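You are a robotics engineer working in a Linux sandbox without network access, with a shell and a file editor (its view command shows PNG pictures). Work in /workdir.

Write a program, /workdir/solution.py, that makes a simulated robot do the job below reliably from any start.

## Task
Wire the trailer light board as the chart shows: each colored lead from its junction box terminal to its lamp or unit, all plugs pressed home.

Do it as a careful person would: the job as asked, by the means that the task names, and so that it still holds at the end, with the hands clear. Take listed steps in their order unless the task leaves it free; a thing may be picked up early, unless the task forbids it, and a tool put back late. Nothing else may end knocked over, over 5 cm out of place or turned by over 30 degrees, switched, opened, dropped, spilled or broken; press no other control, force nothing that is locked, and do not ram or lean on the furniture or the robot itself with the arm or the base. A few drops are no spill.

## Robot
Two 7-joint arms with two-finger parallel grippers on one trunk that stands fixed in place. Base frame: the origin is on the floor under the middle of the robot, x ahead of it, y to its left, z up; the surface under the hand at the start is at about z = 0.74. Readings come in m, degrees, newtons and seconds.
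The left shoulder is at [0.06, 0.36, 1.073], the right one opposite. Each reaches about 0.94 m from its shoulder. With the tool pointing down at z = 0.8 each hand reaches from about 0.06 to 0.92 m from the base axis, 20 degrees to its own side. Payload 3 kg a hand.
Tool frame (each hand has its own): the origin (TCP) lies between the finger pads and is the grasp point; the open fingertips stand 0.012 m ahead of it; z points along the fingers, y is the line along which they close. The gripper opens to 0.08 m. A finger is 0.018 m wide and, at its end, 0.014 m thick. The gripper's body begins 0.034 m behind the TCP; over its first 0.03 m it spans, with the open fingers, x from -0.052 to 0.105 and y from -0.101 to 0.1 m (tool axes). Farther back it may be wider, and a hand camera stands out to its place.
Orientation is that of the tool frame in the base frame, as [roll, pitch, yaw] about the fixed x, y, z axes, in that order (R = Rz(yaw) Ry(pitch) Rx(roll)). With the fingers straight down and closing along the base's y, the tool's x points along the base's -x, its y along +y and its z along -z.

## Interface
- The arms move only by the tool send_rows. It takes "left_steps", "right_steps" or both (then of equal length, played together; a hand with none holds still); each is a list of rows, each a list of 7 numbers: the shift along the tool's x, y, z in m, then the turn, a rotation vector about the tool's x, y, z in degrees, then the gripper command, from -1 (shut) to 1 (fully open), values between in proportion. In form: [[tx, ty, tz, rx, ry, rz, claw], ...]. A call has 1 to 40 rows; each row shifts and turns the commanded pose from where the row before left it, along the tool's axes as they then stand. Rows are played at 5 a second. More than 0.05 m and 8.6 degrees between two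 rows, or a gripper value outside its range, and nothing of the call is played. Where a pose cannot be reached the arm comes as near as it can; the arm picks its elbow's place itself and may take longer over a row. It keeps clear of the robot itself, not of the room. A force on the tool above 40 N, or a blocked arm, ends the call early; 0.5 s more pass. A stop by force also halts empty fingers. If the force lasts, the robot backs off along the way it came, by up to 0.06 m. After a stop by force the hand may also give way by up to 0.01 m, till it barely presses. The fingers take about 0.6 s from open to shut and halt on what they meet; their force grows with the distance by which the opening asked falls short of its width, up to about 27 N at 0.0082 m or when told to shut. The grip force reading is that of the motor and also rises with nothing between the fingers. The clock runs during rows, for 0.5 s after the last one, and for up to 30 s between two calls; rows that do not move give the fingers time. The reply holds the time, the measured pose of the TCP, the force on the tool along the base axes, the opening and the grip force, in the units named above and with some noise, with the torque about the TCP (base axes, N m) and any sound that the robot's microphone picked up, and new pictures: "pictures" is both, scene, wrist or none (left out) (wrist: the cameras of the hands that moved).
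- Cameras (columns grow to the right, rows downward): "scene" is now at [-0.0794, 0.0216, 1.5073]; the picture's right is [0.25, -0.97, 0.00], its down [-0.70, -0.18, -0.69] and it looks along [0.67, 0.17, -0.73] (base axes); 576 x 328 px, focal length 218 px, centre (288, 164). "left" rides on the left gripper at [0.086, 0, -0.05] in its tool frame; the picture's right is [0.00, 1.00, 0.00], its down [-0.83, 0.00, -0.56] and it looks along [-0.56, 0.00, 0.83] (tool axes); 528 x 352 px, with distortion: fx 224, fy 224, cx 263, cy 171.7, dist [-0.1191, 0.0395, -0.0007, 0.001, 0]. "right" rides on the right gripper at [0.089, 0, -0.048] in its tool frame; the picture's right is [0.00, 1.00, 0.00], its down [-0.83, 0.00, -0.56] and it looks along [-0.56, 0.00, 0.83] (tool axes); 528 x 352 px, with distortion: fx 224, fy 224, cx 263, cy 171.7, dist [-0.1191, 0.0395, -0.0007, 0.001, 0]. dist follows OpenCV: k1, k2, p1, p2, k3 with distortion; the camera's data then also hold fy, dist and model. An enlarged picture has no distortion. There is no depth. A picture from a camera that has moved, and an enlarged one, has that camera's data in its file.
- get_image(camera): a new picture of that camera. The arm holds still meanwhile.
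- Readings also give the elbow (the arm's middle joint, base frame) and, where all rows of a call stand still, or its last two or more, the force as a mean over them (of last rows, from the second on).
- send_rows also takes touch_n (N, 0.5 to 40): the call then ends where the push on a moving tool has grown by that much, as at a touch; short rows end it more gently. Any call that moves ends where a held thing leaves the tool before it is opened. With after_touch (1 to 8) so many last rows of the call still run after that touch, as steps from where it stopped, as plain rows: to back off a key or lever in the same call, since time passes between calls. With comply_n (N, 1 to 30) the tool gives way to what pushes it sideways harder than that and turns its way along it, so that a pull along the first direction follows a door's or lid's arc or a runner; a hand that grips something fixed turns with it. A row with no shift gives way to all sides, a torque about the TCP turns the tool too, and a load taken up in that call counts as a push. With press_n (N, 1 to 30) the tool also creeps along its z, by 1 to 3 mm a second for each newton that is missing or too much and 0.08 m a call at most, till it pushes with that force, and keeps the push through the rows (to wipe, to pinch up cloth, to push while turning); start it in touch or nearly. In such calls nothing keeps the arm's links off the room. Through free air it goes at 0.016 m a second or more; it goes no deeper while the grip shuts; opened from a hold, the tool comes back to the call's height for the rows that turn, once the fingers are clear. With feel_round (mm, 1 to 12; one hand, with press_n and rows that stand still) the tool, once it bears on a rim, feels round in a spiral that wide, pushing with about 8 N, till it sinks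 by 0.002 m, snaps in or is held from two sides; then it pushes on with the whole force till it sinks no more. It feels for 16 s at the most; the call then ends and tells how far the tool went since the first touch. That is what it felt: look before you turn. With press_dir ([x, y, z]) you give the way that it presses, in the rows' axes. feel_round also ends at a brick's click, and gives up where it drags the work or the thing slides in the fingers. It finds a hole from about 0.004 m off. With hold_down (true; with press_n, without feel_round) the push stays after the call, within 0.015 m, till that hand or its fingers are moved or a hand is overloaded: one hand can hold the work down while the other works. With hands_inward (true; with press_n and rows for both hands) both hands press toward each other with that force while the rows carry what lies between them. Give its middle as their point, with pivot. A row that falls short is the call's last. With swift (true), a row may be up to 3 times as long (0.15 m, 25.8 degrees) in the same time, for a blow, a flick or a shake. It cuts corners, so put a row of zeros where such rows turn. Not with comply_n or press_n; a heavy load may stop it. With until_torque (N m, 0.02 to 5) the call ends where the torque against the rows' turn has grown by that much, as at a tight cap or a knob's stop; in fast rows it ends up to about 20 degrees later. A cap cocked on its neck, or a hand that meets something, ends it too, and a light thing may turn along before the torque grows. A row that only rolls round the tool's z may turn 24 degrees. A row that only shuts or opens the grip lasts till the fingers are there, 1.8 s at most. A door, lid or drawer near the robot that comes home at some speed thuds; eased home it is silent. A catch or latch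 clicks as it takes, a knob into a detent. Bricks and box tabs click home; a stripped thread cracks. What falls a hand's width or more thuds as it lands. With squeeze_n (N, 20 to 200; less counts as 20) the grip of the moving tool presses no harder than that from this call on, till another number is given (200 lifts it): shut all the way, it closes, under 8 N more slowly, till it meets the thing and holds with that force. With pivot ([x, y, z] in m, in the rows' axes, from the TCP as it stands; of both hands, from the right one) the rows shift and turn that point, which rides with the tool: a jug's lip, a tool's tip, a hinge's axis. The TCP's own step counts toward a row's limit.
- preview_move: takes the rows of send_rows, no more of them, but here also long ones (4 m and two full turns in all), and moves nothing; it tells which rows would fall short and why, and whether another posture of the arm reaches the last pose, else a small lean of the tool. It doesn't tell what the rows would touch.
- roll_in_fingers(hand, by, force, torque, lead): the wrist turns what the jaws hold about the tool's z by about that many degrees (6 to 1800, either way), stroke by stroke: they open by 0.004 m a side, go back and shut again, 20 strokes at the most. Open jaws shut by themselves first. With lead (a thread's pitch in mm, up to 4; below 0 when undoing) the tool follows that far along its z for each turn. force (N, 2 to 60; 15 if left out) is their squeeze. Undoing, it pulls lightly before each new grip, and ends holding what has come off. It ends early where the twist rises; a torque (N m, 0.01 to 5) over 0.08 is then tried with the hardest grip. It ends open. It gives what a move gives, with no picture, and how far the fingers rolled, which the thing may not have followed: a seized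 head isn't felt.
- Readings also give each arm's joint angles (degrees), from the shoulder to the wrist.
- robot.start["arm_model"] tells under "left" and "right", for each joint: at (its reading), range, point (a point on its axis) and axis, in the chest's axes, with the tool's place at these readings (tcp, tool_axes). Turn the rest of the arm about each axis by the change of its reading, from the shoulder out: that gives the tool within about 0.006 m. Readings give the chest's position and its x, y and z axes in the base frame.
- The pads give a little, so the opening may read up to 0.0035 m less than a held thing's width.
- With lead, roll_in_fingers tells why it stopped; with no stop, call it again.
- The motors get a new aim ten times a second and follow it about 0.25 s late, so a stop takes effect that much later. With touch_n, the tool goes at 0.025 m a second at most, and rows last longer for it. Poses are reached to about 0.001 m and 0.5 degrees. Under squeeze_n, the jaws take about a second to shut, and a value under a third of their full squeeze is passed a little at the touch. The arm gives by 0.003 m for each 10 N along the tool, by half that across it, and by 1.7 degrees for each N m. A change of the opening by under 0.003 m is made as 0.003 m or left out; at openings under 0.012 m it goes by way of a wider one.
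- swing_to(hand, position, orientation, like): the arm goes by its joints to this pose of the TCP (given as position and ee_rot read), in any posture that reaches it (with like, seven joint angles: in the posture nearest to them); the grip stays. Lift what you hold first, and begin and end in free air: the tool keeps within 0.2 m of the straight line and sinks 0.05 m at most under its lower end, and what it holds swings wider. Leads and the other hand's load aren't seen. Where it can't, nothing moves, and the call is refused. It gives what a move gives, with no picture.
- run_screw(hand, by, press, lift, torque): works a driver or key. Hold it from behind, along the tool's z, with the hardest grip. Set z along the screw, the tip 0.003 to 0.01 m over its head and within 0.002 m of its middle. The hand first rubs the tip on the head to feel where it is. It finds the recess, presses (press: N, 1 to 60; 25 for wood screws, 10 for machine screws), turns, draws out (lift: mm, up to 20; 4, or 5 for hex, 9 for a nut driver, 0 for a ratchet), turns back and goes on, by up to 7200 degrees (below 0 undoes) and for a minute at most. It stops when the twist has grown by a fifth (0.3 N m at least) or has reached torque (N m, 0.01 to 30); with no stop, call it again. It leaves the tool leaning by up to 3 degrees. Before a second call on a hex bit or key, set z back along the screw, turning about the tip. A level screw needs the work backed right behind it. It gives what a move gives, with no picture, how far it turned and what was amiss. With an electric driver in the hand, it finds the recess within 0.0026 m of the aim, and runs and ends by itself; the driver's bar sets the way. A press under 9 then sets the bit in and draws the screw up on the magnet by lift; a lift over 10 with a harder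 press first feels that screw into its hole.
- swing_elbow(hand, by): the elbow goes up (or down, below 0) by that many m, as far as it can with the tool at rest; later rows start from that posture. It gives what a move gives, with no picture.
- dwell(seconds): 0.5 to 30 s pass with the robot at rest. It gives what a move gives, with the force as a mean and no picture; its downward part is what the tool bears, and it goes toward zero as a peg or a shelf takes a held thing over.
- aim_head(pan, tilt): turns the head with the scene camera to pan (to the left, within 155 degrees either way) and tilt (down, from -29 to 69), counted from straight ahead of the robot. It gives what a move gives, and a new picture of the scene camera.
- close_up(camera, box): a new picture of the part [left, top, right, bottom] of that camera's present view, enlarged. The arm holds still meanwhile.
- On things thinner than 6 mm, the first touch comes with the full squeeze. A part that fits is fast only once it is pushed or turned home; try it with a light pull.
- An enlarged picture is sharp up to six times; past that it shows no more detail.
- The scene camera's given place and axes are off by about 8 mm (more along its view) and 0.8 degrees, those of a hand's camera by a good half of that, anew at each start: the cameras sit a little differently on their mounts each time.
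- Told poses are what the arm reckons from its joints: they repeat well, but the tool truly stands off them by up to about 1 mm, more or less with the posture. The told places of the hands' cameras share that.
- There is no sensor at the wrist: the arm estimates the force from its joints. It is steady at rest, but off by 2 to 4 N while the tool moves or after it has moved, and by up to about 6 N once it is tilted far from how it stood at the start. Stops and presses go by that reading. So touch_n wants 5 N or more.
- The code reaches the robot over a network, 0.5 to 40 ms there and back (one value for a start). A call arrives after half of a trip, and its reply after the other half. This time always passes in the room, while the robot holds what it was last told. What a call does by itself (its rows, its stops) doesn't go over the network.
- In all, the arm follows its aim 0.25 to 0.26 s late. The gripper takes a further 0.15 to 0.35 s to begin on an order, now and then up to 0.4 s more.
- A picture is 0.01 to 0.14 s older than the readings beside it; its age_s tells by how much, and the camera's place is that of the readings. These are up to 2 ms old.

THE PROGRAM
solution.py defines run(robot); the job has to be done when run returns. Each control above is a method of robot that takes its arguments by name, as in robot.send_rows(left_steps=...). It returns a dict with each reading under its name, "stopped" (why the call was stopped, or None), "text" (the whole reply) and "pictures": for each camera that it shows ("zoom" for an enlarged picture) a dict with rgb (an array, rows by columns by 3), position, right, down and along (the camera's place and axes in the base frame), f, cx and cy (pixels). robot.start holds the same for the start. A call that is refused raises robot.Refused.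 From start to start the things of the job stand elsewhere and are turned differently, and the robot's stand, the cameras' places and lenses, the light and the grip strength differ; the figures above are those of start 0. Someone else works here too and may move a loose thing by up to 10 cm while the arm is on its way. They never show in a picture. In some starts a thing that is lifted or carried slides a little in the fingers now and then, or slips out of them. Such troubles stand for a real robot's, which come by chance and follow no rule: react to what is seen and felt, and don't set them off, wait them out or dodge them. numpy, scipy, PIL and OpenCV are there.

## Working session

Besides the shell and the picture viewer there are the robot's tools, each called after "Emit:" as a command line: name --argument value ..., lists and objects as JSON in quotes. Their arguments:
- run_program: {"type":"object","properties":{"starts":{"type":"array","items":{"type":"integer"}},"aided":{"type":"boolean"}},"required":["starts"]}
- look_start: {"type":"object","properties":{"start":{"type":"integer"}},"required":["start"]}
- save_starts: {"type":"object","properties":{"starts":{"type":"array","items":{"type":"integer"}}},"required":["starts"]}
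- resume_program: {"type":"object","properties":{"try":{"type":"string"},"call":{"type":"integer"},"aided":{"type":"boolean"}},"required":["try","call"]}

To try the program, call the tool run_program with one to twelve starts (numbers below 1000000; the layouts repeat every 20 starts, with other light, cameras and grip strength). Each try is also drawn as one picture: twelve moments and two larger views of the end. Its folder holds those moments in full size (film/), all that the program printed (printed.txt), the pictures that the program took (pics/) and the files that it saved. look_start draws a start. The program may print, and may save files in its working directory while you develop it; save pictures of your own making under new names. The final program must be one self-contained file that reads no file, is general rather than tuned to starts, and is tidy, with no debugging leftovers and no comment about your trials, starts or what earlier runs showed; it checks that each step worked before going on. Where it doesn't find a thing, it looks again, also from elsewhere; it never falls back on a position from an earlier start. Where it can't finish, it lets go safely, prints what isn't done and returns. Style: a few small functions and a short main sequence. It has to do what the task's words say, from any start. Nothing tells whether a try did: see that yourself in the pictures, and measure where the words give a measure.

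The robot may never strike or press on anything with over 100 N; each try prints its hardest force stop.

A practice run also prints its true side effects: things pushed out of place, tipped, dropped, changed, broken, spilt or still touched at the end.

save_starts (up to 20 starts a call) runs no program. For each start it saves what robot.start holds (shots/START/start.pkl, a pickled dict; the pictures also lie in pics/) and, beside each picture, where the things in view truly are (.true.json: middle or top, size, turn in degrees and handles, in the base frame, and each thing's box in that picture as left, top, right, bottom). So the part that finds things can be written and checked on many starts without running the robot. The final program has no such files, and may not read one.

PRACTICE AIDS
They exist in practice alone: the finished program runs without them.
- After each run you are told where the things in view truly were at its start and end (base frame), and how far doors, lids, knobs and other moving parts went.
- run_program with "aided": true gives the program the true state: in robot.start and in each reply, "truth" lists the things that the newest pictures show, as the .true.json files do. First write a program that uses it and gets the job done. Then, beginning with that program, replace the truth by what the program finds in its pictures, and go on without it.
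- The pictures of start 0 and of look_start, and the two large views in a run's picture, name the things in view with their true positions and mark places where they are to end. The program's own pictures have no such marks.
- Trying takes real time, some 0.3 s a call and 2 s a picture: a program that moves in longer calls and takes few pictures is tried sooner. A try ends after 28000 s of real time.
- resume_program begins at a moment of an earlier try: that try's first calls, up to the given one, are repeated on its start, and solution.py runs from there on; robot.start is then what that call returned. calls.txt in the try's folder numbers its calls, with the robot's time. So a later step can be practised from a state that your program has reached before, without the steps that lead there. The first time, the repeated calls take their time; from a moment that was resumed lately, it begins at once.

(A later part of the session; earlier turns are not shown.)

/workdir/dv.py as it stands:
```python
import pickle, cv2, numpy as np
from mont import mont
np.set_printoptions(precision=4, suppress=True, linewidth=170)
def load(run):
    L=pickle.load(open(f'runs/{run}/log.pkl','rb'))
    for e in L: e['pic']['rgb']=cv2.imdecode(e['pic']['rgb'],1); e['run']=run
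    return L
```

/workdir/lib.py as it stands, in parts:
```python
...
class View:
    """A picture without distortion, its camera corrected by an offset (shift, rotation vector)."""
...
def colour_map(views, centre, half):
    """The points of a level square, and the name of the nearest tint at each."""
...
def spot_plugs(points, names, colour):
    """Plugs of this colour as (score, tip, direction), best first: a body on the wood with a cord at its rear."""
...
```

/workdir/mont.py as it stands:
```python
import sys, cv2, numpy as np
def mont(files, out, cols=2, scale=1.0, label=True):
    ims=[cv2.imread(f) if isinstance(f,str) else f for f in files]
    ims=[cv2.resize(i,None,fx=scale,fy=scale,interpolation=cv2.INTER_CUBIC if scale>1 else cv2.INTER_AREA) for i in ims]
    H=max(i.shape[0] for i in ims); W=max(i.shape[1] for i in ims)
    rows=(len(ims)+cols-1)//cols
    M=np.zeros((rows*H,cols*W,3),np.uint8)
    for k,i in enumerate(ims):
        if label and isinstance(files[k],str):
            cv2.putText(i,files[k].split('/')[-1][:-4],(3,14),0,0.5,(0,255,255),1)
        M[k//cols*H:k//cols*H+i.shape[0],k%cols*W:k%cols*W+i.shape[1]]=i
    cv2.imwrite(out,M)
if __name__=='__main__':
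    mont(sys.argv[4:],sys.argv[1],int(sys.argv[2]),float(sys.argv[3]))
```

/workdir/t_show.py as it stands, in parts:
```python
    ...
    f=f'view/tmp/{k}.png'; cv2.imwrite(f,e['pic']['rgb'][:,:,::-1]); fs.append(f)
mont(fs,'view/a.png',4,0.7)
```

```bash
cd /workdir; cat > t_spot2.py <<'E'
from lib import *
from dv import *
import glob,time
runs=[r.split('/')[1] for r in sorted(glob.glob('runs/01[23]_*'))]
for run in runs[:8]:
    L=load(run); line=run[4:]+' '
    M=[]
    for a in ('left','right'):
        E=[e for e in L if e['tag']=='scan' and e['arm']==a]
        M.append(colour_map([View(e['pic'],e['offset']) for e in E],E[0]['centre'],0.33))
    B=(M[0][0][220,220]+M[1][0][220,220])/2-[0.02*(run[2]=='3'),0,0]
    F=[f for m in M for f in spot_plugs(*m,'white') if f[0]>0.45]
    print(run,[(round(float(f[0]),2),(f[1]-B)[:2].round(2).tolist()) for f in F])
E
python3 t_spot2.py
```

```text
012_start0 [(1.0, [-0.17, 0.48]), (0.97, [-0.15, 0.17]), (0.73, [0.18, 0.15]), (0.66, [-0.11, 0.14]), (0.66, [-0.05, 0.13]), (0.58, [0.17, 0.62]), (0.53, [0.18, 0.07]), (0.51, [-0.05, 0.03]), (0.49, [0.35, 0.11]), (0.48, [-0.12, 0.04]), (0.48, [0.18, 0.02]), (0.72, [0.18, -0.27]), (0.64, [-0.05, -0.13]), (0.61, [0.15, -0.03]), (0.6, [0.03, -0.12]), (0.59, [0.15, -0.61]), (0.47, [0.17, -0.24]), (0.47, [0.17, -0.19]), (0.45, [0.34, -0.27])]
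012_start2 [(1.0, [-0.09, 0.19]), (0.86, [-0.1, 0.5]), (0.72, [0.16, 0.14]), (0.71, [-0.11, 0.14]), (0.66, [-0.05, 0.13]), (0.5, [-0.05, 0.04]), (0.49, [0.17, 0.07]), (0.49, [-0.12, 0.04]), (0.46, [0.17, 0.03]), (0.46, [0.17, 0.08]), (0.72, [0.18, -0.28]), (0.62, [-0.06, -0.13]), (0.6, [0.18, -0.62]), (0.59, [0.02, -0.12]), (0.48, [0.17, -0.21]), (0.46, [0.17, -0.05]), (0.46, [0.17, 0.02]), (0.46, [0.19, -0.11])]
013_start21 [(1.0, [-0.11, 0.48]), (1.0, [-0.08, 0.17]), (0.74, [0.14, 0.08]), (0.71, [0.25, 0.02]), (0.68, [-0.11, 0.14]), (0.64, [-0.05, 0.13]), (0.6, [0.17, 0.08]), (0.59, [0.17, 0.63]), (0.47, [-0.11, 0.04]), (0.47, [-0.05, 0.03]), (0.46, [0.34, 0.07]), (0.73, [0.2, -0.35]), (0.58, [0.19, -0.63]), (0.52, [0.14, -0.01]), (0.48, [-0.05, -0.13])]
013_start24 [(0.93, [-0.15, 0.21]), (0.92, [-0.1, 0.52]), (0.72, [0.2, 0.17]), (0.7, [-0.11, 0.14]), (0.63, [0.18, 0.59]), (0.63, [-0.05, 0.13]), (0.59, [0.18, 0.06]), (0.48, [0.21, 0.12]), (0.47, [-0.12, 0.04]), (0.47, [-0.05, 0.03]), (0.71, [0.2, -0.24]), (0.52, [0.25, -0.64]), (0.5, [-0.05, -0.13]), (0.46, [0.21, -0.19]), (0.46, [0.21, -0.16]), (0.46, [0.21, -0.13]), (0.46, [0.21, -0.1]), (0.46, [0.21, -0.07]), (0.46, [0.21, -0.04]), (0.46, [0.21, -0.01])]
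013_start29 [(0.99, [-0.12, 0.38]), (0.92, [-0.19, 0.07]), (0.73, [0.18, 0.2]), (0.7, [-0.11, 0.14]), (0.64, [-0.05, 0.13]), (0.49, [-0.05, 0.03]), (0.48, [-0.12, 0.04]), (0.47, [0.21, 0.2]), (0.46, [0.35, 0.22]), (0.45, [0.27, 0.21]), (0.74, [0.2, -0.22]), (0.53, [-0.05, -0.13]), (0.5, [0.19, -0.01]), (0.45, [0.33, -0.22]), (0.45, [0.19, -0.12])]
013_start30 [(0.99, [-0.18, 0.21]), (0.91, [-0.13, 0.51]), (0.74, [0.2, 0.3]), (0.67, [-0.11, 0.13]), (0.67, [0.2, 0.12]), (0.63, [-0.05, 0.13]), (0.61, [0.17, 0.61]), (0.53, [0.18, 0.06]), (0.48, [-0.12, 0.04]), (0.48, [0.2, 0.2]), (0.47, [0.2, 0.22]), (0.47, [-0.05, 0.03]), (0.47, [0.2, 0.23]), (0.69, [0.19, -0.13]), (0.6, [0.19, -0.65]), (0.56, [-0.05, -0.13]), (0.47, [0.19, -0.03])]
013_start31 [(0.99, [-0.15, 0.38]), (0.78, [-0.24, 0.08]), (0.75, [0.2, 0.18]), (0.66, [-0.11, 0.13]), (0.63, [-0.05, 0.13]), (0.52, [0.17, 0.01]), (0.48, [-0.12, 0.04]), (0.48, [-0.05, 0.03]), (0.45, [0.25, 0.17]), (0.73, [0.29, -0.28]), (0.71, [0.11, -0.23]), (0.6, [0.18, -0.63]), (0.51, [-0.05, -0.13])]
013_start33 [(1.0, [-0.19, 0.1]), (1.0, [-0.16, 0.41]), (0.8, [0.37, 0.12]), (0.76, [0.12, 0.17]), (0.74, [0.3, 0.23]), (0.68, [-0.11, 0.14]), (0.64, [-0.06, 0.13]), (0.59, [0.18, 0.64]), (0.55, [0.18, 0.18]), (0.48, [0.23, 0.15]), (0.47, [-0.11, 0.04]), (0.46, [-0.05, 0.03]), (0.73, [0.22, -0.25]), (0.58, [-0.05, -0.13]), (0.52, [0.17, -0.01]), (0.51, [0.21, -0.64])]
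```

```bash
cd /workdir; cat > t_map.py <<'E'
from lib import *
from dv import *
import glob
runs=[r.split('/')[1] for r in sorted(glob.glob('runs/01[23]_*'))]
ims=[]
C=dict(white=(255,255,255),blue=(255,80,0),purple=(200,0,160),green=(0,180,0),brown=(20,70,140),yellow=(0,230,230),wood=(110,110,110),other=(0,0,0))
for run in runs:
    L=load(run); row=[]
    for a in ('left','right'):
        E=[e for e in L if e['tag']=='scan' and e['arm']==a]
        P,N=colour_map([View(e['pic'],e['offset']) for e in E],E[0]['centre'],0.33)
        im=np.zeros(N.shape+(3,),np.uint8)
        for k,c in C.items(): im[N==k]=c
        bulk=ndimage.uniform_filter(np.float32(N!='wood'),31)>0.75
        im[bulk]=im[bulk]//2+np.uint8([0,0,120])
        row.append(im[::-1,::-1])
    im=np.hstack(row).copy(); cv2.putText(im,run,(3,14),0,0.5,(0,255,255),1); ims.append(im)
mont(ims,'view/a.png',3,0.66)
E
python3 t_map.py 2>/dev/null
```

```text
(no output)
```

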